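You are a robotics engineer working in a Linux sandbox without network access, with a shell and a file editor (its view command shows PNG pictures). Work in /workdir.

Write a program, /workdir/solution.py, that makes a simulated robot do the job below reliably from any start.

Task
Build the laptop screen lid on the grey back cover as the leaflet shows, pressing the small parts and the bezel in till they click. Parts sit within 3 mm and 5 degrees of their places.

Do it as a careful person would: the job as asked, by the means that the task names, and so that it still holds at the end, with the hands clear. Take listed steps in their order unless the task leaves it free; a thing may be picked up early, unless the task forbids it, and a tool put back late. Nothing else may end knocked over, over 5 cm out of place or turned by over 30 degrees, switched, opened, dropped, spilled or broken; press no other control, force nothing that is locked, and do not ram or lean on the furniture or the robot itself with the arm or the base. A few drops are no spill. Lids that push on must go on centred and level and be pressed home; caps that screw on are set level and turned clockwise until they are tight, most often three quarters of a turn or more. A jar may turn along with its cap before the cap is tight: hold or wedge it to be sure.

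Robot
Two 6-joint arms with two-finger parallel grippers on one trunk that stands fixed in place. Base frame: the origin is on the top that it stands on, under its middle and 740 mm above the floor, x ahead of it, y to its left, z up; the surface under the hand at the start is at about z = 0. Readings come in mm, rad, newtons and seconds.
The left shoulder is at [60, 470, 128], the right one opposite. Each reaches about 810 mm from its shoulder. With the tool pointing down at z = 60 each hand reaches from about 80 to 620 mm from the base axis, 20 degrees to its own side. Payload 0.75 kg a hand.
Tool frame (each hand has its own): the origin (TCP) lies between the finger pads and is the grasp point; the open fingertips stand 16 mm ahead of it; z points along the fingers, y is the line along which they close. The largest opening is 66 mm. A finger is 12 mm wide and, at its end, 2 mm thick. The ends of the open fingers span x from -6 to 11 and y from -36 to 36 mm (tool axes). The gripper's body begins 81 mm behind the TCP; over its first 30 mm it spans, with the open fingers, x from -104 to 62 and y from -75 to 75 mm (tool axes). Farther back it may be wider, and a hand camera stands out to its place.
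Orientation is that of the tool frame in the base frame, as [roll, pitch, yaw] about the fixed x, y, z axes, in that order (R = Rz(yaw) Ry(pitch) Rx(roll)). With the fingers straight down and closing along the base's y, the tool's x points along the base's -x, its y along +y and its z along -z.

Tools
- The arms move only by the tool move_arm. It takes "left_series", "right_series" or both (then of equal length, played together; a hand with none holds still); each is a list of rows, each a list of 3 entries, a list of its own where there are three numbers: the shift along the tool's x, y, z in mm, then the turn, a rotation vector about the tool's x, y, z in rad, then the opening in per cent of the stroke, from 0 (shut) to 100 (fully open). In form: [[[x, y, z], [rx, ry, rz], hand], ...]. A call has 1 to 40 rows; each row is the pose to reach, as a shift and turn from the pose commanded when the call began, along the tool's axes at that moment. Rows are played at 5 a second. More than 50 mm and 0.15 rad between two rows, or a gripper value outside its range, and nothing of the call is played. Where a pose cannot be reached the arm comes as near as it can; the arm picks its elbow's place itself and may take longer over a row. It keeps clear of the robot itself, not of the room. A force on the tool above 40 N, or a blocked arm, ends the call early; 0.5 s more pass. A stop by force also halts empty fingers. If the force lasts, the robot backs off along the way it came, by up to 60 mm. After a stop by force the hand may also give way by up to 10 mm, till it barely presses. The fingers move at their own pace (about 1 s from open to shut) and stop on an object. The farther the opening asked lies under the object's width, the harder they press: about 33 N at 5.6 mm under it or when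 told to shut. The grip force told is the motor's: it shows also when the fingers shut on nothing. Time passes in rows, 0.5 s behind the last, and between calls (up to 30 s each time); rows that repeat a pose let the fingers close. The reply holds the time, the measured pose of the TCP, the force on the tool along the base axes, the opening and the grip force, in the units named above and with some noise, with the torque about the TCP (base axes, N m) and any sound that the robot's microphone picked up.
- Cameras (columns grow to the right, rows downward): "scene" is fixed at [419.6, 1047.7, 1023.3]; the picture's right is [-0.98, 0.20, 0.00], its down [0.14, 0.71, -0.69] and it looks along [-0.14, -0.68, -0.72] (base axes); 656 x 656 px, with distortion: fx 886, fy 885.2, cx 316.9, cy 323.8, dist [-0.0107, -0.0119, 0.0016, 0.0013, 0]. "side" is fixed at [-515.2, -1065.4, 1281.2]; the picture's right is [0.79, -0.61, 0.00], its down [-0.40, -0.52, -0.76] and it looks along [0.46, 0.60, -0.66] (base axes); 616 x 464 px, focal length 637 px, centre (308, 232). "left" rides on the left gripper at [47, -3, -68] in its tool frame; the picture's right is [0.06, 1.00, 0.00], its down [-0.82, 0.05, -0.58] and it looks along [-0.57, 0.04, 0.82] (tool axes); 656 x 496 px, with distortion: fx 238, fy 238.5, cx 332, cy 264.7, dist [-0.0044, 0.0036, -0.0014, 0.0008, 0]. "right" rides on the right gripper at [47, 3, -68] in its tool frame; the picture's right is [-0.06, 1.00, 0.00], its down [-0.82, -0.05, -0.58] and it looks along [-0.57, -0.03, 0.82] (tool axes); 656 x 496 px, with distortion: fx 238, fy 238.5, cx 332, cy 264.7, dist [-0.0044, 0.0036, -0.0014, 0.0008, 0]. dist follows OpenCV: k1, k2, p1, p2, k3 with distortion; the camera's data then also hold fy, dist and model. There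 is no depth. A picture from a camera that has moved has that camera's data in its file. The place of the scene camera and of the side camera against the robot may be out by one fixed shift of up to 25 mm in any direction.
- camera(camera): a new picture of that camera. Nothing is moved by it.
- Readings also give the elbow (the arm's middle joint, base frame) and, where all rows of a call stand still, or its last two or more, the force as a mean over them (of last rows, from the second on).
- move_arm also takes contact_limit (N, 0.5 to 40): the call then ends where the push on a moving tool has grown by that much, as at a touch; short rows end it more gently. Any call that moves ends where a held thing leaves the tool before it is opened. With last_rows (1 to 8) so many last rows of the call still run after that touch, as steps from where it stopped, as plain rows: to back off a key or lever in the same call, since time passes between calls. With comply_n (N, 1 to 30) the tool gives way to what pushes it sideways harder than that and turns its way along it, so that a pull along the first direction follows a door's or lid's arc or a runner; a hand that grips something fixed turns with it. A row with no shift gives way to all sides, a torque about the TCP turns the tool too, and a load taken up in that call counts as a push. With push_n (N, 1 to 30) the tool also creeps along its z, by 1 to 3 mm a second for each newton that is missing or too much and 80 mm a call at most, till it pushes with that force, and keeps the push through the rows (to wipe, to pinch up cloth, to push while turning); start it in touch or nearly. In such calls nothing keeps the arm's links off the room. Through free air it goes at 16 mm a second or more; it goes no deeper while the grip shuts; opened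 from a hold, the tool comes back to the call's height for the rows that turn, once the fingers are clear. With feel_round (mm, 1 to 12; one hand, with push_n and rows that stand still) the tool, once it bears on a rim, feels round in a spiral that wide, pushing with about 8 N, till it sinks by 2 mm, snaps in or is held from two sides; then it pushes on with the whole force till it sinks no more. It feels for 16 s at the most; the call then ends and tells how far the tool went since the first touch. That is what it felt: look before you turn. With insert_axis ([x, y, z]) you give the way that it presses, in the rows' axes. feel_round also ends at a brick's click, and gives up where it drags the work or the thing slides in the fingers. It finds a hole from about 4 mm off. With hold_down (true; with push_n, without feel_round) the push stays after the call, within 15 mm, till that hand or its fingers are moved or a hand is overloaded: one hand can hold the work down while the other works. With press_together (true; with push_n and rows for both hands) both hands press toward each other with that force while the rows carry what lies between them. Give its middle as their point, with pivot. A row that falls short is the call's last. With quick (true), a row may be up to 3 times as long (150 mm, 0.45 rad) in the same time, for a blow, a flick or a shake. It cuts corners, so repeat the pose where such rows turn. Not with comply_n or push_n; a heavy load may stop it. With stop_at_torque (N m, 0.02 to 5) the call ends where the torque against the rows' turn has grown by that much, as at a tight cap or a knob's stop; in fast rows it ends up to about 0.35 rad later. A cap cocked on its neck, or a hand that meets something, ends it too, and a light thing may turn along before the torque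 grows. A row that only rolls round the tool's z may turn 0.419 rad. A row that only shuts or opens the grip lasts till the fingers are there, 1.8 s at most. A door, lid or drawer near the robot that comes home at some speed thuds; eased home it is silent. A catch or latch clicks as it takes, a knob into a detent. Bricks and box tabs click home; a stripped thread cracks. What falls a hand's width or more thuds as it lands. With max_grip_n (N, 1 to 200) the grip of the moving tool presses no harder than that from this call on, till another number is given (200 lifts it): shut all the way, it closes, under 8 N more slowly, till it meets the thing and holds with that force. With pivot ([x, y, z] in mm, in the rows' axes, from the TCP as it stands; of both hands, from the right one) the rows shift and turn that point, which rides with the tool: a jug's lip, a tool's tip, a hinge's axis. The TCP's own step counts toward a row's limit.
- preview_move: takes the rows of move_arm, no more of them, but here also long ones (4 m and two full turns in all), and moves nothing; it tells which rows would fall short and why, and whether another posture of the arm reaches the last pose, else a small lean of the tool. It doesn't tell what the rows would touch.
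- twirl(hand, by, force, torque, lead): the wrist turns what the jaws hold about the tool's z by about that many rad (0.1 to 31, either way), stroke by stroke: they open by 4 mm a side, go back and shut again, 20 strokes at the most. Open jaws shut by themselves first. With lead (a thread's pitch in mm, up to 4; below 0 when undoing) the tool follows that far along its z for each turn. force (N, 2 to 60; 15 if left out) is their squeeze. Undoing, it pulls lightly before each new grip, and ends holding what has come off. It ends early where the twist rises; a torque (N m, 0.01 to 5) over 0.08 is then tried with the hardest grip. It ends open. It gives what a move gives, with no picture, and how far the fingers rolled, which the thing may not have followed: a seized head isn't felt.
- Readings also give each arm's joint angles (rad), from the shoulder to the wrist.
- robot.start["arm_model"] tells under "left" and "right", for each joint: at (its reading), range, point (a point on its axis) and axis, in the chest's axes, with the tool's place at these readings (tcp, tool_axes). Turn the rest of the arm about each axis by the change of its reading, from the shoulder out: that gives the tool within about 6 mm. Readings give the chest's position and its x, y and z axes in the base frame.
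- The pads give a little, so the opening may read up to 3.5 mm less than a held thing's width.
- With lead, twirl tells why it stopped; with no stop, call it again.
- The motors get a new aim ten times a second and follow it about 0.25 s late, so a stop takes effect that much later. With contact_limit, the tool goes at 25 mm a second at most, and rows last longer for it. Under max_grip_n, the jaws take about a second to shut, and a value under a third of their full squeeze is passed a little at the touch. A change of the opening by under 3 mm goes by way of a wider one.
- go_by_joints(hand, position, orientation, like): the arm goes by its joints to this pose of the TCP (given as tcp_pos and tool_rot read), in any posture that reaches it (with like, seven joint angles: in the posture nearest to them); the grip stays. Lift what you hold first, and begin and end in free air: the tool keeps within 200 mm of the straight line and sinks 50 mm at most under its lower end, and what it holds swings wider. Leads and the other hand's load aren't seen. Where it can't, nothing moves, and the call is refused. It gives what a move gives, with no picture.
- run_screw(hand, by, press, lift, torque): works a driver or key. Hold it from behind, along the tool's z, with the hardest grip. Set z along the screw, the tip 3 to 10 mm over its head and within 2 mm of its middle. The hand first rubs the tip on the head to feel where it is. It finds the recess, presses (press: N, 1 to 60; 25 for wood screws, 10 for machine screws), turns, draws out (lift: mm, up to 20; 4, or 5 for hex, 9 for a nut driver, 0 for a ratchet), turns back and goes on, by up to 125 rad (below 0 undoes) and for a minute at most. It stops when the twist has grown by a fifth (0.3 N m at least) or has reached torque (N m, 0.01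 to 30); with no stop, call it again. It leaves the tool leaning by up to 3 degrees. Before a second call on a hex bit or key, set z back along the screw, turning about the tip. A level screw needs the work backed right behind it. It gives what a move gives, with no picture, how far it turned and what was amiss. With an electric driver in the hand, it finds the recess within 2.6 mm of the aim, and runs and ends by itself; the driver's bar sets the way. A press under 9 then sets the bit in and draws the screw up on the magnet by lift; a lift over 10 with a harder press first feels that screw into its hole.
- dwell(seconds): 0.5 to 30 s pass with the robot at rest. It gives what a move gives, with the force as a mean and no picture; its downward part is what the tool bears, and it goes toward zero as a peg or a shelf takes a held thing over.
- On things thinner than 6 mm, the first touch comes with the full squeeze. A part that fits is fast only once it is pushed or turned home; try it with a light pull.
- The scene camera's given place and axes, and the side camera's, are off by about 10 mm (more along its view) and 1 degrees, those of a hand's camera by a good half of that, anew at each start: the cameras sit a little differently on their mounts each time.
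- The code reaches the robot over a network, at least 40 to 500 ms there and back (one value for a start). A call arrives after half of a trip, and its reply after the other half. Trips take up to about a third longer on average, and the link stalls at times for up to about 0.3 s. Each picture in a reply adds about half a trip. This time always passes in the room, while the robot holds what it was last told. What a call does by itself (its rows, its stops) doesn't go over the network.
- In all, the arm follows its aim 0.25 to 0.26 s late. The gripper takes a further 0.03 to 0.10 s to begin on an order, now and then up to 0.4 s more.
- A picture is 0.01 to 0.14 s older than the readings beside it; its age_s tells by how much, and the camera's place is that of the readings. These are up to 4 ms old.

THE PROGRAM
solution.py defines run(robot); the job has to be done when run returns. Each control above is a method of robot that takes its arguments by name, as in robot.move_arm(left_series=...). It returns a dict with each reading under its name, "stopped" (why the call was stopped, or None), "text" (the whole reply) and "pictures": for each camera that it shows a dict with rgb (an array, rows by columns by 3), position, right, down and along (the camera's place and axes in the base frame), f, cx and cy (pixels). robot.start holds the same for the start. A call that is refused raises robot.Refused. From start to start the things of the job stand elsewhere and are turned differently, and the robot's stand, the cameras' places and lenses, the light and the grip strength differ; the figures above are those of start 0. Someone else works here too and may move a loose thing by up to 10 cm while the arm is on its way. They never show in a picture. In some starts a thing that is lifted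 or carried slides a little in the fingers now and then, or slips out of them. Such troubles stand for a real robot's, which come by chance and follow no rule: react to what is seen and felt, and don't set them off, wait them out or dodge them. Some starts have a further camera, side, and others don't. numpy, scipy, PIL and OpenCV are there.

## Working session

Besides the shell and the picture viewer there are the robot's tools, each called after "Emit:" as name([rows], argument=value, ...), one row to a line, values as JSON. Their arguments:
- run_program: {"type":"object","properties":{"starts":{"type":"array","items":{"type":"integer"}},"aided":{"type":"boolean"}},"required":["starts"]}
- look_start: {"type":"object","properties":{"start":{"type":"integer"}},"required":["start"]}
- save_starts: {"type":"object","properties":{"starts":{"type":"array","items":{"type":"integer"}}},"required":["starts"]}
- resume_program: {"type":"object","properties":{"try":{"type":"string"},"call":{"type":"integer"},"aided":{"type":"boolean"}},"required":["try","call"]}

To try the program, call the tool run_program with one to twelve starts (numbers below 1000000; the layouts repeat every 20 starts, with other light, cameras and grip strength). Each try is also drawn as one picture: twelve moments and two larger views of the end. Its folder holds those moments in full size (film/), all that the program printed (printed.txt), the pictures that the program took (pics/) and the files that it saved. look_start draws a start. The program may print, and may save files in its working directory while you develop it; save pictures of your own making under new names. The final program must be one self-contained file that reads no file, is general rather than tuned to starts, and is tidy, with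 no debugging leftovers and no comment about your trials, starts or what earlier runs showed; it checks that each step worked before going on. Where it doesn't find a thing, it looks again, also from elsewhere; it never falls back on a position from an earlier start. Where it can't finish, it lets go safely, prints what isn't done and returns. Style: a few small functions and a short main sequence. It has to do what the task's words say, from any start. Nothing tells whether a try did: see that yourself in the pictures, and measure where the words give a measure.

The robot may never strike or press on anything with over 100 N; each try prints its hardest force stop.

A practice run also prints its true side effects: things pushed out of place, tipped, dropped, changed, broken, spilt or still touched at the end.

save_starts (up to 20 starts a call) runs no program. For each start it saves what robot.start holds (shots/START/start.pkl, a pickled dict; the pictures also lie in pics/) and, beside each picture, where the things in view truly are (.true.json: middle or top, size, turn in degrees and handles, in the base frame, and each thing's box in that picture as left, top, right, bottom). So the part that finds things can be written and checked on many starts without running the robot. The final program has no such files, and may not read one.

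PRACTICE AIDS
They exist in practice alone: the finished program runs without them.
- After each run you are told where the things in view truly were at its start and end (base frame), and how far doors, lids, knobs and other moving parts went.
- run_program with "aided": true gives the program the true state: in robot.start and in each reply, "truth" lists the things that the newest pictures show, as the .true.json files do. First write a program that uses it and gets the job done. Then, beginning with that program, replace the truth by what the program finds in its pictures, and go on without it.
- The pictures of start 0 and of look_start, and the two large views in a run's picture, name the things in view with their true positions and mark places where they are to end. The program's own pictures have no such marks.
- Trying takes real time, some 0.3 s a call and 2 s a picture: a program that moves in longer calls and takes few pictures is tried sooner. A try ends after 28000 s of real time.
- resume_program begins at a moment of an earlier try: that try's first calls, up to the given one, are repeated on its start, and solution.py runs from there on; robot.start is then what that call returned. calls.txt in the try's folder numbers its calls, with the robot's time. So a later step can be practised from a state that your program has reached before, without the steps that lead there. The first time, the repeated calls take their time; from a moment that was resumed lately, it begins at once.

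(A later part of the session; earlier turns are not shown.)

```bash
cd /workdir && cat src/40_kinematics.py src/42_room.py src/45_arm.py | grep -v '^ *#> '
```

```text
# ---------------------------------------------------------------- the arm's build and its calibration

SIDES = {'left': 1, 'right': -1}
UPPER_ARM, ELBOW_OFFSET, FOREARM, HAND = np.hypot(59.55, 300), np.arctan2(59.55, 300), 300., 199.75
REACH = 600.6  # of the wrist, from the shoulder
LOWEST = np.array([-2.9, -1.7, .47, -1.5, .25, -2.97])
HIGHEST = np.array([2.9, 1.17, 2.95, 1.5, 2.14, 2.97])
# The tips' frame in the tool's: between the fingertips, z up the fingers, the camera on the side of -x.
TIPS = pose((2, 0, 16), np.diag([-1., 1., -1.]))
WRIST = carry(inv(TIPS), (0, 0, -HAND))
# Straight edges in a finger's outline, and convex pieces that cover it (tool frame, y from its pad).
FINGER_EDGES = np.array([[(15.9, 21.5, -29.4), (7.1, .9, 16.5)], [(7.1, -.2, 16.5), (-3.05, -.2, 16.4)],
                         [(-3.05, -.2, 16.4), (-27.4, 6.5, -49.8)], [(6.75, 4.95, -33.5), (8.7, 5.9, -43.5)],
                         [(11.2, 6.1, -45.5), (16.8, 6.7, -51.4)], [(9.9, 7.15, -54.85), (16.5, 7.15, -54.8)]])
FINGER_PIECES = [
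    [(7.6, -.4, 16.7), (7.6, 1.4, 16.7), (-3.6, -.4, 16.7), (19.5, 28, -44), (19, 5, -44), (-30, 6, -56), (-30, 28, -56)],
    [(x, y, z) for y in (6, 22.5) for x, z in ((18, -39), (25, -48), (27.5, -53), (26, -59), (20, -62), (-25, -62))],
    [(x, y, z) for y in (5, 22.5) for x in (21, -25) for z in (-58, -72)]]


def joint_frames(shoulder, joints):
    """The axes of the six joints, a point on each, and the pose of the tool."""
    waist = rot_z(joints[0])
    forearm = waist @ rot_y(joints[1] + joints[2])
    wrist = forearm @ rot_z(joints[3])
    hand = wrist @ rot_y(joints[4]) @ rot_z(joints[5])
    elbow_at = shoulder + UPPER_ARM * (waist @ rot_y(joints[1] + ELBOW_OFFSET))[:, 2]
    wrist_at = elbow_at + FOREARM * forearm[:, 2]
    axes = np.array([UP, waist[:, 1], waist[:, 1], forearm[:, 2], wrist[:, 1], hand[:, 2]])
    return axes, np.array([shoulder, shoulder, elbow_at] + [wrist_at] * 3), pose(wrist_at + HAND * hand[:, 2], hand)


def tool_pose(shoulder, joints):
    return joint_frames(shoulder, joints)[2]


def joint_angles(shoulder, tool):
    """The joint angles for a pose of the tool; beyond its reach the arm is stretched toward it, at its height."""
    wrist = tool[:3, 3] - HAND * tool[:3, 2] - shoulder
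    height = np.clip(wrist[2], -REACH, REACH)
    out = np.clip(norm(wrist[:2]), 10, np.sqrt(REACH ** 2 - height ** 2))
    waist, slope, far = np.arctan2(wrist[1], wrist[0]), np.arctan2(out, height), np.hypot(out, height)
    upper = slope - np.arccos((UPPER_ARM ** 2 + far ** 2 - FOREARM ** 2) / (2 * UPPER_ARM * far)) - ELBOW_OFFSET
    fore = slope + np.arccos((FOREARM ** 2 + far ** 2 - UPPER_ARM ** 2) / (2 * FOREARM * far))
    hand = rot_y(-fore) @ rot_z(-waist) @ tool[:3, :3]
    return np.array([waist, upper, fore - upper, np.arctan2(hand[1, 2], hand[0, 2]),
                     np.arccos(np.clip(hand[2, 2], -1, 1)), np.arctan2(hand[2, 1], -hand[2, 0])])


def joint_effects(shoulder, joints, point):
    """How a point that rides on the hand shifts, and the hand turns, with each joint (6 x 6)."""
    axes, places, _ = joint_frames(shoulder, joints)
    return np.vstack([np.cross(axes, point - places).T, axes.T])


def finger_edges(opening, motion):
    ends = np.vstack([((FINGER_EDGES + [0, opening / 2, 0]) * [1, s, 1])[:, ::s] for s in BOTH])
    spans = ends[:, 1] - ends[:, 0]
    points = (ends[:, :1] + np.linspace(.1, .9, 16)[:, None] * spans[:, None]).reshape(-1, 3)
    return Edges(carry(motion, points), np.repeat(spans / 20, 16, 0) @ motion[:3, :3].T, -np.ones(points.shape),
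                 np.ones(len(points)), np.repeat(np.arange(len(ends)), 16))


def find_mount(pictures, told, opening):
    """The camera's pose in the tips' frame, from the fingers' outline in the mean of some pictures."""
    view = View({**pictures[0], 'rgb': np.mean([p['rgb'] for p in pictures], 0)}, told)
    fit = best_fit(view, lambda motion: finger_edges(opening, motion), told[:3, 3], spread_of(8, 8, .012, .012),
                   120, (30, 15, 8, 4))
    return inv(fit.motion @ TIPS) @ told


class Calibration:
    """Where the fingertips truly are at given readings: the joints, the base and the hand are each a little off."""

    LIKELY = np.array([.025, .012, .015, .05, .05, .05, 15, 15, 4, 2, 2, 1.5, .012, .012, .012])

    def __init__(self, shoulder):
        self.shoulder, self.errors, self.samples = shoulder, np.zeros(15), []

    def base(self):
        return self.shoulder + self.errors[6:9]

    def hand(self):
        return TIPS @ pose(self.errors[9:12], rot(self.errors[12:]))

    def tips(self, joints):
        return tool_pose(self.base(), joints + self.errors[:6]) @ self.hand()

    def joints(self, tips):
        return joint_angles(self.base(), tips @ inv(self.hand())) - self.errors[:6]

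    def effects(self, joints, point):
        return joint_effects(self.base(), joints + self.errors[:6], point)

    def learn(self, joints, tips, spread):
        """Takes in a pose of the tips, seen with that covariance, and fits the errors anew."""
        play = self.effects(joints, tips[:3, 3]) * [.003, .001, .0015, .005, .004, .003]
        spread = spread + play @ play.T + np.diag(np.square([.4, .4, .4, .002, .002, .002]))
        self.samples = [s for s in self.samples if norm(s[0] - joints) > .1] + [(joints, tips, inv(spread))]
        for _ in range(4 if len(self.samples) < 12 else 1):
            information, pull = np.diag(self.LIKELY ** -2), -self.errors * self.LIKELY ** -2
            for angles, seen, weight in self.samples:
                model = self.tips(angles)
                miss = difference(seen, model)
                slopes = np.hstack([self.effects(angles, model[:3, 3]), np.eye(6, 3), np.kron(np.eye(2), model[:3, :3])])
                weighted = slopes.T @ weight / np.sqrt(1 + miss @ weight @ miss / 12)
                information, pull = information + weighted @ slopes, pull + weighted @ miss
            self.errors = self.errors + np.linalg.solve(information, pull)
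# ---------------------------------------------------------------- the room that the robot takes up

def rod(start, end, radius):
    """Balls (x, y, z, radius) along a line."""
    count = int(norm(np.subtract(end, start)) / radius) + 2
    return np.c_[np.linspace(start, end, count), np.full(count, radius)]


def carry_balls(frame, balls):
    return np.c_[carry(frame, balls[:, :3]), balls[:, 3]]


@functools.lru_cache(None)
def finger_balls(opening):
    """Balls that fill the fingers, in the tips' frame."""
    balls = []
    for z, s in itertools.product((.9, 3, 6, 10, 15, 22, 31, 43), BOTH):
        radius = .75 + .16 * z
        balls += [(x, s * (opening / 2 + .1 * z + radius), z, radius)
                  for x in np.linspace(radius - 5 - .2 * z, 5 + .37 * z - radius, 5)]
    return np.array(balls)


HAND_BALLS = np.vstack([rod((x, -58, 114), (x, 58, 114), 20) for x in (-18, 18)] + [
    rod((2, -40, 68), (2, 40, 68), 24), rod((-52, 0, 98), (-45, 0, 125), 25), rod((45, 0, 124), (82, 0, 124), 28),
    rod((45, 0, 142), (70, 0, 142), 26), rod((0, 0, 160), (0, 0, 216), 45)])
MAST_BALLS = np.vstack([rod((0, 0, 0), (0, 0, 65), 50), rod((0, 0, 90), (-220, 0, 520), 25)])


def link_balls(shoulder, joints):
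    """Balls that fill the forearm and the upper arm."""
    places = joint_frames(shoulder, joints)[1]
    return np.vstack([rod((places[1] + places[2]) / 2, places[2], 42), rod(places[2], places[3], 36)])


def base_balls(shoulder):
    foot = shoulder * [1, 1, 0]
    rim = [[*(foot + rot_z(angle) @ [95, 0, 0]), 25] for angle in np.arange(0, 6.28, .26)]
    return np.vstack([rod(foot, shoulder - 20 * UP, 75), rod(foot, foot - [150, 0, 0], 68), rim])


def gap_to_bodies(balls, bodies):
    """The least distance from the balls to the (shape, pose) bodies."""
    return min([(shape.distances(carry(inv(frame), balls[:, :3])) - balls[:, 3]).min() for shape, frame in bodies],
               default=np.inf)


def gap_to_balls(balls, others):
    return (cdist(balls[:, :3], others[:, :3]) - balls[:, 3:] - others[:, 3]).min()
# ---------------------------------------------------------------- driving the soft arms

WIDEST = 66.
STIFFNESS = np.array([78, 135, 190, 70, 54, 30]) * 1e3  # N mm a rad
JOINT_CHOICES = [np.array(choice) for choice in itertools.product((False, True), repeat=6) if any(choice)]


class Trouble(Exception):
    """A step did not work as it should."""


class Arm:
    """One arm. Poses are those of its fingertips, as the calibration and the last look tell them."""

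    def __init__(self, robot, side, sounds):
        self.robot, self.side, self.sign, self.sounds = robot, side, SIDES[side], sounds
        self.shoulder = np.add(robot.start['chest position'], robot.start['arm_model'][side]['point'][1]).round()
        self.calibration = Calibration(self.shoulder)
        self.local = np.zeros(6)  # what the last look found beyond the calibration
        self.bias = np.zeros(6)  # what the joints' aims need beyond their known sag
        self.opening = WIDEST
        self.read(robot.start)
        self.commanded, self.in_step = self.tool, False
        picture = robot.start['pictures'][side]
        axes = Rotation.from_matrix(np.array([picture['right'], picture['down'], picture['along']]).T).as_matrix()
        self.mount = inv(self.tool @ TIPS) @ pose(picture['position'], axes)

    def read(self, reply):
        turn = Rotation.from_euler('xyz', reply[self.side + '_tool_rot']).as_matrix()
        self.tool = pose(reply[self.side + '_tcp_pos'], turn)
        self.joints = joint_angles(self.shoulder, self.tool)
        self.width, self.reply = reply[self.side + '_width'], reply
        self.listen(reply)

    def listen(self, reply):
        for heard in re.findall('heard: (.*)', reply['text']):
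            self.sounds += re.findall('snap|pop', heard)

    def tips(self, joints=None):
        model = self.calibration.tips(self.joints if joints is None else joints)
        return nudge(self.local, model[:3, 3]) @ model

    def joints_for(self, tips):
        return self.calibration.joints(nudge(-self.local, tips[:3, 3]) @ tips)

    def reaches(self, tips, margin=0.):
        joints = self.joints_for(tips)
        return bool(np.all((joints > LOWEST + margin) & (joints < HIGHEST - margin)))

    def correct(self, tips):
        """Takes this as the true pose of the tips, till they travel elsewhere."""
        self.local = difference(tips, self.calibration.tips(self.joints))

    def snapshot(self):
        reply = self.robot.camera(camera=self.side)
        self.listen(reply)
        return reply['pictures'][self.side]

    def view(self, picture=None, joints=None):
        view = View(picture or self.snapshot(), self.tips(joints) @ self.mount)
        tool = view.camera @ inv(TIPS @ self.mount)
        for piece, s in itertools.product(FINGER_PIECES, BOTH):
            corners = view.project(carry(tool, np.add(piece, [0, self.width / 2, 0]) * [1, s, 1]))
            cv2.fillConvexPoly(view.free, cv2.convexHull(corners.round().astype('i4')), 0)
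        view.free = cv2.erode(view.free, np.ones((5, 5), 'u1'))
        return view

    def aim(self, joints, heading=0.):
        """The command that leaves the joints at these angles when they come there with that heading."""
        forearm = np.sin(joints[1] + joints[2])
        lever = np.sin(joints[1] + ELBOW_OFFSET) + forearm / 2
        sag = np.array([0, 17 * lever, 11 * forearm, 0, 0, 0])
        friction = np.array([6, 6.5 + 6 * max(lever, 0), 8, 3.5, 3.5, 5])
        return joints + self.bias + (friction * heading - sag) / 1e3

    def send(self, poses):
        """Plays poses of the tool with the present opening. Tells what hindered the arm, if anything did."""
        steps = [inv(self.commanded) @ goal for goal in poses]
        rows = [[step[:3, 3].round(4).tolist(), rot_vector(step).round(7).tolist(), 100 * min(self.opening / WIDEST, 1)]
                for step in steps]
        try:
            self.read(self.robot.move_arm(**{self.side + '_series': rows}))
        except self.robot.Refused as refusal:
            raise Trouble(f'the {self.side} arm refused a move: {refusal}') from None
        self.commanded = poses[-1]
        hindrance = self.reply['stopped'] or ('out of reach' in self.reply['text'] and 'out of reach')
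        if hindrance:
            self.commanded, self.in_step = self.tool, False
        return hindrance

    def play(self, aims):
        """Sends the joints' aims as rows, with more rows between those that lie too far apart."""
        poses = [self.commanded]
        for aim in aims:
            last, step = poses[-1], difference(tool_pose(self.shoulder, aim), poses[-1])
            count = int(max(norm(step[:3]) / 48, norm(step[3:]) / .145)) + 1
            poses += [nudge(step * (k + 1) / count, last[:3, 3]) @ last for k in range(count)]
        for first in range(1, len(poses), 40):
            hindrance = self.send(poses[first:first + 40])
            if hindrance:
                raise Trouble(f'the {self.side} arm was stopped: {hindrance}')

    def resync(self):
        """Makes the commanded pose a known one. The hand has to be in free air."""
        goal = tool_pose(self.shoulder, self.aim(self.joints))
        try:
            self.read(self.robot.go_by_joints(
                hand=self.side, position=goal[:3, 3].tolist(), like=list(self.reply[self.side + '_joint angles']),
                orientation=Rotation.from_matrix(goal[:3, :3]).as_euler('xyz').tolist()))
            self.commanded, self.bias, self.in_step = goal, np.zeros(6), not self.reply['stopped']
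        except self.robot.Refused as refusal:
            print(refusal)

    def follow(self, path, pace=1.):
        """Moves through a list of joint angles, starting and stopping softly."""
        path = np.vstack([self.joints, np.clip(path, LOWEST, HIGHEST)])
        tools = [tool_pose(self.shoulder, joints) for joints in path]
        steps = [difference(b, a) for a, b in zip(tools, tools[1:])]
        marks = np.cumsum([0] + [max(norm(s[:3]) / 45, norm(s[3:]) / .14, 1e-6) / pace for s in steps])
        count = int(marks[-1]) + 4
        speeds = np.minimum(np.minimum(np.arange(count) + 1, np.arange(count)[::-1] * .8 + .4) / 2.4, 1)
        stops = np.cumsum(speeds) / speeds.sum() * marks[-1]
        rows = np.array([np.interp(np.r_[0, stops], marks, joint) for joint in path.T]).T
        aims, heading = [], np.zeros(6)
        for before, joints in zip(rows, rows[1:]):
            heading = np.clip(heading + (joints - before) / .002, -1, 1)
            aims.append(self.aim(joints, heading))
        self.play(aims + [aims[-1], self.aim(path[-1])])

    def line(self, *corners):
        """Joint angles along the straight ways from one pose of the tips to the next."""
        path = []
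        for start, goal in zip(corners, corners[1:]):
            step = difference(goal, start)
            count = int(norm(step[:3]) / 15) + 1
            path += [self.joints_for(nudge(step * (k + 1) / count, start[:3, 3]) @ start) for k in range(count)]
        return path

    def swing(self, start, goal, radius=None):
        """Joint angles for a swing round the shoulder, with the wrist drawn to that radius on the way if one is given."""
        ends = []
        for tips in (start, goal):
            wrist, yaw = carry(tips, WRIST) - self.shoulder, yaw_of(tips)
            bearing = np.arctan2(wrist[1], wrist[0])
            ends.append([norm(wrist[:2]), bearing, tips[2, 3], wrap(yaw - bearing), *rot_vector(rot_z(-yaw) @ tips[:3, :3])])
        corners = [ends[0]] + [[radius or end[0]] + end[1:] for end in ends] + [ends[1]]
        path = []
        for a, b in zip(corners, corners[1:]):
            count = int(norm(np.subtract(b, a) * [1, 500, 1, 120, 200, 200, 0]) / 25) + 2
            for out, bearing, height, roll, *lean in np.linspace(a, b, count)[1:]:
                turn = rot_z(bearing + roll) @ rot(lean)
                place = self.shoulder + rot_z(bearing)[:, 0] * out - turn @ WRIST
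                path.append(self.joints_for(pose((*place[:2], height), turn)))
        return path

    def outward(self, radius, bearing, height, roll=0.):
        """A pose of the tips, pointing down. Its bearing from the shoulder counts away from the robot's middle."""
        return flat(*self.shoulder[:2], 0, self.sign * bearing) @ flat(radius, 0, height, self.sign * roll)

    def glide(self, goal, pace=.5):
        self.follow(self.line(self.tips(), goal), pace)

    def settle(self, goal, tolerance, tries, above=0., at=np.eye(4)):
        """Nudges the arm till the frame at, which rides on the tips, is within the tolerances of the goal,
        or that far above it on the arc along which the shoulder lets it down. Tells whether it got there.

        Each joint that is moved stops a little off, so as few and as short levers are moved as will do.
        """
        for remaining in range(tries, -1, -1):
            now = self.tips() @ at
            effects = self.calibration.effects(self.joints, now[:3, 3])
            arc, weights = effects[:, 1] / -effects[2, 1], np.eye(6)
            weights[:, 2] += arc * [1, 1, 0, 1, 1, 1] * (above > 0)
            weights /= np.array(tolerance)[:, None]
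            miss, effects = weights @ (difference(goal, now) - above * arc), weights @ effects
            if abs(miss).max() < 1 or not remaining:
                return abs(miss).max() < 1
            options = []
            for choice in JOINT_CHOICES:
                step = np.zeros(6)
                step[choice] = np.linalg.lstsq(effects[:, choice], miss, rcond=None)[0]
                options.append((norm(miss - effects @ step) ** 2 + norm(effects[:, choice] * .001) ** 2, tuple(step)))
            step = np.array(min(options)[1])
            wanted = self.joints + step
            self.play([self.aim(wanted, np.sign(step))] * 2 + [self.aim(wanted)])
            self.bias = np.clip(.95 * self.bias + np.clip(.2 * (wanted - self.joints), -.003, .003), -.008, .008)

    def press(self, depth, force):
        """Lets the shoulder sink by depth and then bears down with about that force."""
        tips = self.tips()[:3, 3]
        effects = self.calibration.effects(self.joints, tips)
        shoulder = np.eye(6)[1]
        sunk = [self.aim(self.joints + shoulder * share * depth / -effects[2, 1], shoulder) for share in (.3, .7, 1)]
        self.play(sunk + [sunk[-1] - share * force * effects[2] / STIFFNESS for share in (.2, .5, 1, 1)])

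    def sink(self):
        """Lets the tips down in short steps till something bears them."""
        height = np.inf
        while self.tips()[2, 3] < height - 3:
            height = self.tips()[2, 3]
            self.press(7, 0)

    def relax(self):
        self.play([self.aim(self.joints)] * 2)

    def grip(self, opening):
        self.opening = float(np.clip(opening, 0, WIDEST))
        self.send([self.commanded] * 2)
```

```bash
cd /workdir && cat src/50_search.py src/60_bench.py | grep -v '^ *#> '
```

```text
# ---------------------------------------------------------------- searching pictures for things

ANY = (-180, 180)
# hue (degrees), saturation and brightness against the ground, and the least score of a sighting
LOOKS = {
    'left hinge': (ANY, (0, .3), (-.6, 9), .2), 'right hinge': (ANY, (0, .3), (-.6, 9), .2),
    'aerial': ((5, 62), (.2, 1), ANY, .2), 'microphone': ((-50, -7.5), (.3, 1), ANY, .25),
    'webcam': (ANY, (0, 1), ANY, .28), 'catch': ((28, 66), (.22, 1), ANY, .3),
    'clip': (ANY, (0, .2), (.15, 9), .43), 'cap': (ANY, (0, .55), (-9, -.1), .36),
    'bumper': ((-7.5, 11), (.35, 1), ANY, .2),
    'long bar': (ANY, (0, .22), (.1, 9), .2), 'short bar': (ANY, (0, .22), (.1, 9), .42),
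}


class TopView:
    """A view as from straight above: rows run along x and columns along y, scale mm apart, at one height.

    Cells that the fingers or the hiding bodies cover are not free.
    """

    def __init__(self, view, height, scale, hiding):
        eye, ray = view.camera[:3, 3], view.rays(view.centre[None] * [1, .8])[0]
        above = max(eye[2] - height, 40)
        half = min(1.15 * above, 400)
        self.scale, self.corner = scale, np.r_[eye[:2] + ray[:2] * above / max(-ray[2], .3) - half, height]
        self.cells = np.indices((int(2 * half / scale),) * 2).transpose(1, 2, 0)
        self.places = self.corner + self.cells @ np.eye(2, 3) * scale
        pixels = view.project(self.places).astype('f4')
        blurred = cv2.GaussianBlur(view.smooth, (0, 0), .35 * scale * view.focal[0] / above)
        self.rgb = cv2.remap(blurred, pixels, None, cv2.INTER_LINEAR, borderMode=cv2.BORDER_REPLICATE)
        self.free = cv2.erode(cv2.remap(view.free, pixels, None, cv2.INTER_NEAREST), np.ones((3, 3), 'u1'))
        for shape, frame in hiding:
            for low, high in zip(shape.low - [4, 4, 0], shape.high + [4, 4, 0]):
                rays = carry(frame, list(itertools.product(*zip(low, high)))) - eye
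                shadow = (eye + rays * above / np.maximum(-rays[:, 2:], 5) - self.corner) / scale
                cv2.fillConvexPoly(self.free, cv2.convexHull(shadow[:, 1::-1].round().astype('i4')), 0)
        slopes = cv2.Sobel(self.rgb, -1, 0, 1) + 1j * cv2.Sobel(self.rgb, -1, 1, 0)
        edges = np.square(slopes / (self.rgb.mean(2, keepdims=True) + 25)).sum(2)
        # complex numbers whose size tells how clear an edge is, and whose angle is twice its normal's
        self.edges = edges / (abs(edges) + .35) * self.free

    def clutter(self):
        """The cells where edges meet at an angle: things have corners, the borders of mats run straight."""
        real, imaginary, size = (cv2.blur(part, (11, 11)) for part in (self.edges.real, self.edges.imag, abs(self.edges)))
        return size - np.hypot(real, imaginary) > .1

    def contrasts(self):
        """For each cell: how clearly it stands out from the ground round it (0 to 1), and how much brighter it is."""
        neutral = 255 * (self.cells.sum(2, keepdims=True) % 2)
        ground = cv2.medianBlur(np.where(self.free[..., None], self.rgb, neutral).astype('u1'), 41)
        change = np.log((self.rgb + 15) / (ground.astype('f4') + 15))
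        brightness = change.mean(2)
        contrast = np.hypot(brightness, 1.5 * norm(change - brightness[..., None], axis=2))
        return np.clip((contrast - .07) / .14, 0, 1) * self.free, brightness


@functools.lru_cache(None)
def outline(kind, scale):
    """The edge points that a thing shows from straight above, and the directions of its edges there."""
    blank = {'rgb': np.zeros((400, 400, 3)), 'f': 5000 / scale, 'cx': 200, 'cy': 200}
    edges = visible_edges(View(blank, pose((0, 0, 5000), rot_x(np.pi))), [(SHAPES[kind], np.eye(4))])
    return edges.points, np.arctan2(edges.along[:, 1], edges.along[:, 0])


def match_large(view, kind, hiding, height, yaws):
    """The best (score, pose) matches of a large thing's outline in the view, if its underside is at that height."""
    points, directions = outline(kind, 4.)
    top = TopView(view, height + np.median(points[:, 2]), 4., hiding)
    half = int(norm(points, axis=1).max() / top.scale) + 3
    best, best_yaw = np.zeros(top.free.shape, 'f4'), np.zeros(top.free.shape)
    for yaw in yaws:
        cells = (points @ rot_z(yaw).T / top.scale + half).round().astype(int)
        stencil = np.zeros((2 * half + 1,) * 2, 'c8')
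        np.add.at(stencil, (cells[:, 0], cells[:, 1]), -np.exp(2j * (yaw + directions)) / len(cells))
        layers = (top.edges.real, stencil.real), (top.edges.imag, stencil.imag), (top.free / np.float32(-4), abs(stencil))
        score = sum(cv2.filter2D(layer, -1, weights, borderType=cv2.BORDER_CONSTANT) for layer, weights in layers)
        best_yaw[score > best] = yaw
        best = np.maximum(best, score)
    peaks = (best == cv2.dilate(best, np.ones((9, 9)))) & (best > .03)
    matches = sorted(zip(best[peaks], top.places[peaks], best_yaw[peaks]), key=lambda match: -match[0])
    return [(score, flat(*place[:2], height, yaw)) for score, place, yaw in matches[:2]]


def find_large(views, kind, hiding):
    """The sighting of the nest, the panel or the bezel that the views bear out best, as {thing: view}, or else {}."""
    height, yaws, turns, least = ((0, np.arange(-20, 21, 2.5), [0], .45) if kind == 'nest' else
                                  (12, np.arange(0, 180, 3), [0, np.pi], .62))

    def sighting(frame, view):
        thing = Thing(kind, frame, spread_of(6, 8, .05, .04))
        fit = thing.measure(view, hiding, 4, (16, 8, 4, 3), 0)
        thing.clarity = (fit.score - least + .1) * np.sqrt(fit.support)
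        return thing, fit.score > least and fit.support > 120

    def evidence(thing):
        others = [view for view in views if view is not found[thing] and view.shows(thing.points()).mean() > .3]
        return thing.clarity + sum(max(sighting(thing.pose, view)[0].clarity, 0) for view in others)

    matches = [(*match, view) for view in views for match in match_large(view, kind, hiding, height, rad(yaws))]
    found = {}
    for (_, frame, view), turn in itertools.product(sorted(matches, key=lambda match: -match[0])[:5], turns):
        thing, good = sighting(frame @ flat(0, 0, 0, turn), view)
        if good:
            found[thing] = view
    return {thing: found[thing] for thing in sorted(found, key=evidence)[-1:]}


@functools.lru_cache(None)
def small_stencil(kind):
    """Some points inside a small thing and on its outline, with the directions there. A hinge's arm counts less."""
    shape, dice = SHAPES[kind], np.random.default_rng(0)
    points, directions = outline(kind, 1.5)
    anywhere = dice.uniform(shape.low.min(0), shape.high.max(0), (2000, 3))
    weights = np.maximum(norm(points, axis=1), 35 if 'hinge' in kind else 200) ** -2
    chosen = dice.choice(len(points), 70, len(points) < 70, weights / weights.sum())
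    return anywhere[shape.distances(anywhere, 2) == 0][:30], points[chosen], directions[chosen]


def match_small(top, kind, likeness):
    """The best (score, pose) matches of a small thing, at the cells whose colour is like its own."""
    inside, rim, directions = small_stencil(kind)
    likely = (cv2.blur(likeness, (3, 3) if kind in SMALL_PARTS else (7, 7)) > .55) & (top.cells.sum(2) % 2 == 0)
    centres, places, likeness = np.flatnonzero(likely)[:, None], top.places[likely], likeness + .4 * (top.free == 0)
    yaws = np.arange(0, 2 * np.pi if 'hinge' in kind else np.pi, max(3 / SHAPES[kind].size[1], .04))
    scores = []
    for yaw in yaws:
        on_rim, within = (centres + (points @ rot_z(yaw).T / top.scale).round().astype(int) @ [len(likely), 1, 0]
                          for points in (rim, inside))
        agreement = (top.edges.take(on_rim, mode='clip') @ -np.exp(-2j * (yaw + directions)).astype('c8')).real
        scores.append(agreement / len(rim) * likeness.take(within, mode='clip').mean(1))
    best, best_yaw, matches = np.max(scores, 0), yaws[np.argmax(scores, 0)], []
    while len(matches) < 3 and best.max(initial=0) > LOOKS[kind][3]:
        frame = flat(*places[best.argmax(), :2], 0, best_yaw[best.argmax()])
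        matches.append((best.max(), frame))
        best = best * (Thing(kind, frame).gaps(places) > 8)
    return matches


def come_to_rest(thing, supports, eye):
    """Slides a thing seen at the bench's height toward the eye, till it lies on the supports."""
    sky = thing.place + 5000 * UP
    height = 5000 * (1 - np.median(np.minimum(trace(supports, sky, thing.points() * [1, 1, 0] - sky)[0], 1)))
    thing.pose = pose((eye - thing.place) * height / eye[2]) @ thing.pose


def find_small(view, kinds, hiding, others, allowed, supports=()):
    """The things of these kinds that the view shows at the allowed places, on the bench or on the supports."""
    top = TopView(view, 5, 1.5, hiding)
    stands_out, brightness = top.contrasts()
    stands_out *= allowed(top.places.reshape(-1, 3)).reshape(stands_out.shape)
    hue, saturation, _ = cv2.split(cv2.cvtColor(top.rgb / 255, cv2.COLOR_RGB2HSV))
    found = []
    for kind in kinds:
        likeness, (*ranges, least) = stands_out, LOOKS[kind]
        for values, (low, high) in zip((wrap(hue, 360), saturation, brightness), ranges):
            likeness = likeness * (values >= low) * (values <= high)
        if 'hinge' in kind:  # it may mirror the bench so well that only its holes and rims stand out
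            likeness = cv2.dilate(likeness, np.ones((9, 9)))
        for score, frame in match_small(top, kind, likeness):
            thing = Thing(kind, frame, spread_of(3, .7, .005, .06))
            come_to_rest(thing, supports, view.camera[:3, 3])
            thing.clarity = score * thing.measure(view, others, 1, (6, 3), 0).score / least
            found += [thing] * bool(thing.clarity > 1)
    return found
# ---------------------------------------------------------------- what is known of the bench

LARGE = ('panel', 'bezel')


def overlap(one, other):
    """Whether two sightings claim the same room."""
    if norm(one.place - other.place) > 220:
        return False
    return any((a.gaps(carry(b.pose, small_stencil(b.kind)[0])) < 2).mean() > .25 or
               (a.kind == b.kind and norm(a.place - b.place) < 14) for a, b in ((one, other), (other, one)))


class Bench:
    """The two arms and the things round them. The nest, as it was first seen, fixes the frame for all."""

    def __init__(self, robot):
        self.sounds = []  # the snaps and pops heard with the present part
        self.arms = [Arm(robot, side, self.sounds) for side in SIDES]
        self.nest = self.move = self.hold = None
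        self.loose, self.built, self.scenery = [], [], []
        self.clues = []  # places worth a look when something is missing
        self.astray = set()  # the kinds of parts that got out of the fingers and may lie on top of others
        self.failed = []  # the moves that went wrong with the present part
        self.misfits = 0  # how often the present part was let go in its seat to no avail
        self.covered = {}  # for the panel and the bezel: their first place, and the points they have covered all along
        self.strange = np.zeros((0, 4))  # balls over things that are no part of the job

    def other(self, arm):
        return self.arms[arm is self.arms[0]]

    def clicks(self):
        """How many more parts hold than before: each snaps as it goes home, and pops if it comes out again."""
        return self.sounds.count('snap') - self.sounds.count('pop')

    def clicked(self):
        return self.clicks() > 0

    def sightings(self, *kinds):
        return sorted((thing for thing in self.loose if thing.kind in kinds), key=lambda thing: -thing.clarity)

    def credible(self, kind):
        """The sightings that are clear enough to be tried again, after the moves that failed on them."""
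        return [thing for thing in self.sightings(kind) if kind in LARGE or
                thing.clarity * .75 ** sum(norm(move.origin[:3, 3] - thing.place) < 15 for move in self.failed) >= 1]

    def things(self, but=None):
        return [thing for thing in [self.nest] + self.built + self.loose + self.scenery if thing not in (None, but)]

    def bodies(self):
        return self.things() + [(SHAPES['mat'], self.nest.pose)]

    def mast(self):
        return np.mean([arm.calibration.base() - arm.shoulder for arm in self.arms], 0) * [1, 1, 0]

    def pillars(self):
        bases = [base_balls(arm.calibration.base()) for arm in self.arms]
        return np.vstack([carry_balls(pose(self.mast()), MAST_BALLS), self.strange] + bases)

    def is_over_lid(self, place):
        return self.nest.spans(place[None], 10)[0]

    def holds_place(self, places):
        """Whether things of the job can lie at these places."""
        beside_nest = abs(carry(inv(self.nest.pose), places)[..., :2] + [50, 0]) < [350, 580]
        clear = [norm((places - arm.calibration.base())[..., :2], axis=-1) > 118 for arm in self.arms]
        clear.append(norm((places - self.mast())[..., :2], axis=-1) > 50)
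        return beside_nest.all(-1) & np.all(clear, 0) & (places[..., 0] > -30)

    def get_bearings(self, arm, view, joints, doubt=1., tries=1, least=(.5, 50)):
        """Where the tips were in the view, by the lid in it, or None. The arm's calibration learns from it."""
        tips, lid = view.camera @ inv(arm.mount), [self.nest] + self.built
        spread = spread_of(2, 1, .008, .008) * doubt ** 2
        fit = fit_bodies(view, lid, [body for body in self.bodies() if body not in lid], tips[:3, 3], spread, tries,
                         (20, 10, 5, 3) if doubt > 1 else (12, 6, 3))
        if fit.score < least[0] or fit.support < least[1]:
            return None
        if fit.support > 140:
            arm.calibration.learn(joints, inv(fit.motion) @ tips, inv(inv(fit.spread) - .9 * inv(spread)))
        return inv(fit.motion) @ tips

    def look(self, arm, sure=False):
        """A new view from the hand, with the hand's pose put right by the lid. With sure, the lid has to show."""
        view = arm.view()
        if self.hold:
            self.hold.follow()
        least = (.3, 15) if sure else (.42, 50) if self.is_over_lid(arm.tips()[:3, 3]) else (.6, 100)
        tips = self.get_bearings(arm, view, arm.joints, 1, 3 if sure else 1, least)
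        if tips is None and sure:
            tips = self.get_bearings(arm, view, arm.joints, 2, 12)
            if tips is None:
                raise Trouble('the lid does not show as it should')
        if tips is not None:
            arm.correct(tips)
            view.camera = tips @ arm.mount
        if self.hold:
            self.hold.follow()
        return view

    def measure(self, thing, views, tries):
        """Fits the thing to one view after the other, and tells the mean score."""
        scores = []
        for view in views:
            scores.append(thing.measure(view, self.bodies(), tries).score)
            thing.loosen(np.diag([.3, 3, .7, .004, .002, .001]) ** 2, thing.place)  # a view along the lid tells little of y
        return np.mean(scores)

    def check_large(self, view):
        """Follows the loose panel and bezel in a view from near by, and forgets one that has gone from its place."""
        eye = view.camera[:3, 3]
        for thing in self.sightings(*LARGE):
            if thing.gaps(eye[None])[0] < 170 and view.shows(thing.points()).any():
                thing.loosen(spread_of(2.5, 1, .006, .006), eye)
                fit = thing.measure(view, self.bodies(), 3, least=.62)
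                if 0 < fit.score < .3 and fit.support > 80 * fit.score:
                    self.forget(thing)

    def find_on_top(self, view, kind):
        """The things of a kind that lie on the lid, the panel or the bezel."""
        supports = [thing for thing in self.things() if thing.kind in LARGE + ('nest',)]
        hiding = [thing for thing in self.built if thing.kind not in LARGE] + [(SHAPES['tapes and pads'], self.nest.pose)]
        return find_small(view, [kind], hiding, supports,
                          lambda places: np.any([thing.spans(places, 8) for thing in supports], 0), supports)

    def notice(self, views):
        """Takes in the things that the views show. Of sightings that claim the same room, the clearest stays."""
        for kind in LARGE:
            if not any(thing.kind == kind for thing in self.things()):
                self.loose += find_large([view for view in views if view.camera[2, 3] > 160], kind, self.scenery)
        large = [thing for thing in self.things() if thing.kind in LARGE]
        hiding, fresh = [self.nest] + self.built + self.scenery + large, []
        kinds = [kind for kind in LOOKS if kind not in ORDER or kind in ORDER[len(self.built):]]
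        for view in views:
            fresh += find_small(view, kinds, hiding, large, self.holds_place)
            for kind in self.astray.intersection(kinds):
                fresh += self.find_on_top(view, kind)
        fresh.sort(key=lambda thing: -thing.clarity)
        for thing in self.sightings(*LOOKS):
            again = next((new for new in fresh if new.kind == thing.kind and overlap(new, thing)), None)
            if again:
                thing.clarity = max(thing.clarity, again.clarity)
            if again and not self.is_over_lid(thing.place):  # on the lid, a first sighting tells little of the height
                half_turn = np.pi * (thing.kind in SMALL_PARTS and again.pose[:3, 0] @ thing.pose[:3, 0] < 0)
                thing.pose, thing.spread = again.pose @ flat(0, 0, 0, half_turn), again.spread
        kept = []
        for thing in sorted(self.sightings(*LOOKS) + fresh, key=lambda thing: -thing.clarity):
            if not any(overlap(thing, other) for other in kept):
                kept.append(thing)
        self.loose = self.sightings(*LARGE) + kept

    def strike_off(self, thing):
        self.loose = [other for other in self.loose if other is not thing]

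    def forget(self, thing):
        self.strike_off(thing)
        self.clues.append(thing.place)

    def clearance(self, arm, path):
        """How near the hand and its load come to anything along a path of joint angles."""
        riding, load = np.vstack([finger_balls(round(arm.opening))[::2], HAND_BALLS]), None
        if self.hold and self.hold.arm is arm:
            load, points = self.hold.thing, self.hold.points(60)
            riding = np.vstack([riding, np.c_[points, .04 * norm(points, axis=1)]])
        other = self.other(arm)
        pillars, things = np.vstack([self.pillars(), carry_balls(other.tips(), HAND_BALLS)]), self.things(load)
        stations = [carry_balls(arm.tips(joints), riding) for joints in path]
        beside = [gap_to_balls(balls, pillars) for balls in stations]
        unavoidable = max(20 - min(beside[0], beside[-1]), 0) if load else 0
        return min([min(beside) + unavoidable] + [gap_to_bodies(balls, things) for balls in stations])

    def off_base(self, arm, tips):
        """That pose of the tips, drawn outward if their load would lie under or over the arm's base plate."""
        if not (self.hold and self.hold.arm is arm):
            return tips
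        nearest = min((carry(tips, self.hold.points(1000)) - arm.calibration.base()) * [1, 1, 0], key=norm)
        return pose(nearest * max(135 / norm(nearest) - 1, 0)) @ tips

    def travel(self, arm, goal, pace=1.):
        """Takes the tips to the goal: up, round the shoulder as low as is safe, and down."""
        arm.local = np.zeros(6)
        start, ways = arm.tips(), []
        ends = [self.off_base(arm, end) for end in (start, goal)]
        for height, radius in ((45, None), (65, None), (45, 380), (65, 380), (105, None), (105, 380), (170, 330)):
            first, last = (pose(UP * max(height - end[2, 3], 0)) @ end for end in ends)
            swing = arm.swing(first, last, radius)
            ways.append((self.clearance(arm, swing) - len(ways) / 2,
                         arm.line(start, ends[0], first) + swing + arm.line(last, ends[1], goal)))
            if ways[-1][0] > 16:
                break
        arm.follow(max(ways, key=lambda way: way[0])[1], pace)

    def park(self, arm):
        rest = arm.outward(215, 0, 200)
        if norm(arm.tips()[:3, 3] - rest[:3, 3]) > 60:
            self.travel(arm, rest @ flat(0, 0, 0, np.clip(-arm.joints[5], -1.6, 1.6)))

    def go(self, arm, goal, pace=1.):
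        self.park(self.other(arm))
        self.travel(arm, goal, pace)
```

```bash
cd /workdir && cat src/65_survey.py src/70_plan.py | grep -v '^ *#> '
```

```text
# ---------------------------------------------------------------- looking round

# radius, height and bearings (degrees) of the tips for a look over the bench
SURVEY = ((215, 212, (-25, -85)), (365, 212, (-85, -50, -15)), (500, 190, (5, -22, -48, -75)))
PLACE_WIDTH = 800.  # from one work place on the bench to the next
# places over the nest (y toward the arm's side), yaw and lean (degrees) from which an arm is calibrated
CALIBRATION_POSES = ((-20, 60, 170, 0, 15), (-30, 110, 130, -80, 0), (40, 100, 90, -160, 10), (-70, 20, 90, 0, -10),
                     (0, 80, 110, 70, 10))


def sweep(bench, arm, offset=0., roll=0.):
    """Pictures of the arm's side of the bench, each with its joint angles."""
    shots = []
    arm.opening = WIDEST
    for radius, height, bearings in SURVEY:
        for bearing in bearings:
            bench.go(arm, arm.outward(radius, rad(bearing + offset), height, roll))
            shots.append((arm.snapshot(), arm.joints))
    return shots


def find_nest(bench, arm, shots):
    """Finds the nest in the arm's pictures, with more from higher up if need be, and sets the arm's frame by it."""
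    for further in ((380, -60, 270, 1), (440, -70, 230, -.7), (450, -45, 230, -1.5), None):
        ahead = {arm.view(picture, joints): joints for picture, joints in shots if abs(arm.tips(joints)[1, 3]) < 220}
        found = {**find_large(ahead, 'nest', []), **find_large(ahead, 'nest', find_large(ahead, 'panel', []))}
        if found:
            nest = max(found, key=lambda thing: thing.clarity)
            bench.nest = bench.nest or Thing('nest', flat(*nest.place[:2], 0, yaw_of(nest.pose)))
            joints = ahead[found[nest]]
            tips = bench.nest.pose @ inv(nest.pose) @ arm.tips(joints)
            return arm.calibration.learn(joints, tips, spread_of(4, 3, .015, .005))
        if further:
            bench.go(arm, arm.outward(further[0], rad(further[1]), *further[2:]))
            shots.append((arm.snapshot(), arm.joints))
    raise Trouble('the back cover was not found')


def calibrate(bench, arm, shots=()):
    """Looks at the nest from several sides to learn the arm's errors, and uses earlier shots too."""
    close = []
    for x, y, z, yaw, lean in CALIBRATION_POSES:
        turn = rot_z(rad(arm.sign * yaw)) @ rot_y(rad(lean))
        poses = (bench.nest.pose @ pose((x, arm.sign * (y + nearer), z), turn) for nearer in range(0, 200, 25))
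        for tips in itertools.islice((tips for tips in poses if arm.reaches(tips, .1)), 1):
            bench.go(arm, tips)
            close.append((arm.snapshot(), arm.joints))
    for doubt, tries, used in ((3, 10, close), (1, 2, close + list(shots))):
        for picture, joints in used:
            view = arm.view(picture, joints)
            bench.check_large(view)
            bench.get_bearings(arm, view, joints, doubt, tries)


def find_leaflet(bench, views):
    """A leaflet leans behind each work place. The hands keep off them, and their pictures are not taken for parts."""
    leaflet = Thing('leaflet', bench.nest.pose @ pose((190, 0, 0), rot_y(rad(-54))), spread_of(12, 2, .01, .03))
    for view in sorted(views, key=lambda view: -view.shows(leaflet.points()).sum())[:3]:
        leaflet.measure(view, [], 8, (16, 8, 4))
        leaflet.loosen(spread_of(3, 1, .005, .005), leaflet.place)
    bench.scenery = [Thing('leaflet', leaflet.pose @ pose((0, y, 0))) for y in (0, PLACE_WIDTH, -PLACE_WIDTH)]


def get_to_know(bench):
    """Looks over the bench with both arms, calibrates them on the nest and notes what lies about."""
    shots = {}
    for arm in bench.arms:
        arm.resync()
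    for arm in bench.arms:
        shots[arm] = sweep(bench, arm)
        arm.mount = find_mount([picture for picture, _ in shots[arm]], TIPS @ arm.mount, arm.width)
        find_nest(bench, arm, shots[arm])
        if not bench.sightings('panel'):
            bench.loose += find_large([arm.view(*shot) for shot in shots[arm]], 'panel', [])
        calibrate(bench, arm, shots[arm])
    views = [arm.view(*shot) for arm in bench.arms for shot in shots[arm]]
    find_leaflet(bench, views)
    bench.loose = []
    bench.notice(views)


def view_from_above(bench, place, height=230., number=0):
    """A view down on the place by the arm that gets the best one; each number looks from another side."""
    options = []
    for arm, roll, lean in itertools.product(bench.arms, (0, 1.3, -1.3, 2.6, -2.6), (0, .3, -.3)):
        bearing = np.arctan2(*(place - arm.shoulder)[1::-1])
        turn = rot_z(bearing + roll) @ rot_y(lean)
        eye = place * [1, 1, 0] + turn @ rot_y(-.2) @ UP * height
        tips = arm.calibration.tips(np.clip(arm.joints_for(pose(eye - turn @ arm.mount[:3, 3], turn)), LOWEST + .1, HIGHEST - .1))
        cost = norm((tips @ arm.mount)[:3, 3] - eye) / 15 + norm(place - arm.shoulder) / 200 + 3 * abs(lean)
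        cost += abs(roll - (0, 1.3, -1.3)[number % 3]) + max(25 - bench.clearance(arm, [arm.joints_for(tips)]), 0)
        options.append((cost, arm, tips))
    _, arm, tips = min(options, key=lambda option: option[0])
    arm.opening = WIDEST
    bench.go(arm, tips)
    view = bench.look(arm)
    bench.check_large(view)
    return view


def follow_clues(bench, kind, count=1):
    """Looks where things lay before, the latest first, till so many of that kind are seen beyond doubt."""
    def missing():
        return sum(thing.clarity > 1.5 for thing in bench.credible(kind)) < count

    while bench.clues and missing():
        place = bench.clues.pop()
        for number in range(3):
            if missing():
                bench.notice([view_from_above(bench, place, 300 if kind in LARGE else 250, number)])


def look_over(bench):
    """Finds the loose panel or bezel afresh if a move has failed beside it: it may lie otherwise than was thought."""
    for move, large in itertools.product(bench.failed[-1:], bench.sightings(*LARGE)):
        if large.gaps(move.origin[None, :3, 3])[0] < 80 and not bench.is_over_lid(large.place):
            views = [view_from_above(bench, large.place, 300, number) for number in range(2)]
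            for found in find_large(views, large.kind, bench.scenery):
                bench.strike_off(large)
                bench.loose.append(found)


def look_everywhere(bench, kind, roll):
    for arm in bench.arms:
        if not bench.credible(kind):
            views = [arm.view(*shot) for shot in sweep(bench, arm, 8, roll)]
            for view in views:
                bench.check_large(view)
            bench.notice(views)
# ---------------------------------------------------------------- planning a move

Move = collections.namedtuple('Move', 'cost arm thing grasp width opening origin goal')
HOVER = 40.  # how high over a thing the hand stops to look at it
ROOMS = ((6, 0), (4, 1.5))  # how far each finger may stand off a thing before it grips, and the cost of that


def level_grasps(kind):
    """The ways to hold a thing: the tips' pose in its frame, its width there and a cost."""
    if kind == 'hinge leaf':
        return [(flat(-37, 0, -2.5, np.pi), 22, 0), (flat(-38, 0, -2.5), 22, 3)]
    if 'hinge' in kind:
        return [(flat(-20.5, 0, 2.5, np.pi), 26, 0), (flat(-20.5, 0, 2.5), 26, 1)]
    if kind == 'panel':
        return [(flat(3, s * 85.3, 7, yaw), 2, 0) for s in BOTH for yaw in (0, np.pi)]
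    if kind == 'bezel':
        return [(flat(-86, 0, 6, s * np.pi / 2), 33, 0) for s in BOTH]
    length, width, height, _ = SMALL_PARTS[kind]
    height -= 4.2 if kind == 'bumper' else 3.4
    by_the_ends = [(flat(0, 0, height, yaw), length, 1.5 if kind == 'cap' else 3) for yaw in (0, np.pi)]
    return by_the_ends + [(flat(0, 0, height, s * np.pi / 2), width, 0) for s in BOTH if kind != 'cap']


def grasps(kind):
    """The level grasps, and the same with the hand leaning, which reaches farther."""
    for (grasp, width, cost), lean in itertools.product(level_grasps(kind), (0, 10, -10, 20, -20, 30, -30, 38)):
        leaning = grasp @ pose((-3 * rad(lean), 0, 4 * abs(np.sin(rad(lean)))), rot_y(rad(lean)))
        yield leaning, width, cost + (lean / (22 if lean > 0 else 15)) ** 2


def reach_cost(arm, tips):
    if tilt_of(tips) > rad(45) or not all(arm.reaches(pose(UP * height) @ tips, .05) for height in (0, HOVER)):
        return np.inf
    joints = arm.joints_for(tips)
    return 6 * max(LOWEST[2] + .5 - joints[2], 0) + 3 * max(abs(joints[5]) - 2.6, 0)


def crowding_cost(bench, arm, tips, opening, things):
    """A cost that grows as the fingers and the hand come near the things and the robot's own mast and feet."""
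    fingers, hand = carry_balls(tips, finger_balls(round(opening))), carry_balls(tips, HAND_BALLS)
    pillars = bench.pillars()
    near = min(gap_to_bodies(fingers, things), gap_to_balls(fingers, pillars) - 4)
    far = min(gap_to_bodies(hand, set(things + bench.built)), gap_to_balls(hand, pillars),
              gap_to_balls(hand, base_balls(arm.calibration.base())) / 3,
              gap_to_balls(link_balls(arm.shoulder, arm.joints_for(tips)), MAST_BALLS))
    return (max(6 - near, 0) / 2) ** 2 + (max(20 - far, 0) / 6) ** 2


def hovers_over(arm, tips):
    return norm(difference(pose(UP * HOVER) @ tips, arm.tips()) * [1, 1, 1, 50, 50, 50]) < 22


def plan_move(bench, thing, goals, hovering=None):
    """The cheapest way to take the thing to one of the (pose, cost) goals, or None. An arm that hovers there keeps the job."""
    best = Move(40, *[None] * 7)
    for arm, (grasp, width, cost) in itertools.product([hovering] if hovering else bench.arms, grasps(thing.kind)):
        cost += reach_cost(arm, thing.pose @ grasp) + (arm is hovering and not hovers_over(arm, thing.pose @ grasp))
        for move in bench.failed:
            likeness = move.grasp[:3, 1] @ grasp[:3, 1]
            cost += 1.5 * (move.arm is arm and likeness > .9) + 1.2 * (abs(likeness) > .9 and thing.kind in SMALL_PARTS)
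        if cost >= best.cost:
            continue
        cost, opening = min((cost + extra + crowding_cost(bench, arm, thing.pose @ grasp, width + 2 * room, bench.things(thing)),
                             width + 2 * room) for room, extra in ROOMS)
        for goal, goal_cost in goals:
            if cost + goal_cost < best.cost and cost + goal_cost + reach_cost(arm, goal @ grasp) < best.cost:
                total = cost + goal_cost + reach_cost(arm, goal @ grasp)
                total += crowding_cost(bench, arm, goal @ grasp, width, bench.scenery)
                best = min(best, Move(total, arm, thing, grasp, width, opening, thing.pose, goal), key=lambda move: move.cost)
    return best if best.arm else None


def thing_on_top(bench, thing, move):
    """The loose panel or bezel, if it lies over the thing or leaves the fingers no room."""
    for large in bench.sightings(*LARGE):
        if large is not thing and (thing.kind not in LARGE or large.place[2] > thing.place[2]):
            if large.gaps(thing.points(100)).min() < 2:
                return large
            if move and thing.kind not in LARGE:
                if gap_to_bodies(carry_balls(thing.pose @ move.grasp, finger_balls(move.opening)), [large]) < 2:
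                    return large
    return None


def spots_aside(bench, thing, centre, span, keep_off):
    """(pose, cost) goals round the centre where the thing keeps off the others and off the (points, weight) given."""
    pillars = bench.pillars()
    feet = [carry(flat(x, y, 0, angle), (radius, 0, 0)) for x, y, z, radius in pillars[pillars[:, 2] < 1]
            for angle in np.arange(0, 6.2, 1.05) if norm((x, y) - centre[:2]) < 400]
    lid = carry(bench.nest.pose, np.mgrid[-128:113:8j, -155:155:12j, 0:1].reshape(3, -1).T)
    groups = keep_off + [(np.vstack([lid] + feet + [other.points(100) for other in bench.scenery]), 30)]
    groups += [(other.points(60 if other.kind in LARGE else 12), 10 if other.kind in LARGE else 2)
               for other in bench.loose if other is not thing and not ('bar' in other.kind and thing.kind == 'bezel')]
    near = 1.5 * span + norm(thing.shape.size) / 2 + 30
    groups = [(points[norm((points - centre)[:, :2], axis=1) < near], weight) for points, weight in groups]
    points, weights = zip(*[group for group in groups if len(group[0])])
    starts, points = np.cumsum([0] + [len(group) for group in points[:-1]]), np.vstack(points)
    spots = []
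    for yaw in yaw_of(bench.nest.pose) + rad(np.arange(0, 360, 30)):
        turned = []
        for shift in itertools.product(np.linspace(-span, span, 19), repeat=2):
            spot = Thing(thing.kind, flat(*(centre[:2] + shift), centre[2], yaw))
            crowding = np.maximum(1 - np.minimum.reduceat(spot.gaps(points), starts) / 28, 0) ** 2
            turned.append((spot.pose, crowding @ weights + norm(shift) / 150 + abs(wrap(yaw - yaw_of(thing.pose))) / 3))
        spots += sorted(turned, key=lambda spot: spot[1])[:4]
    return spots
```

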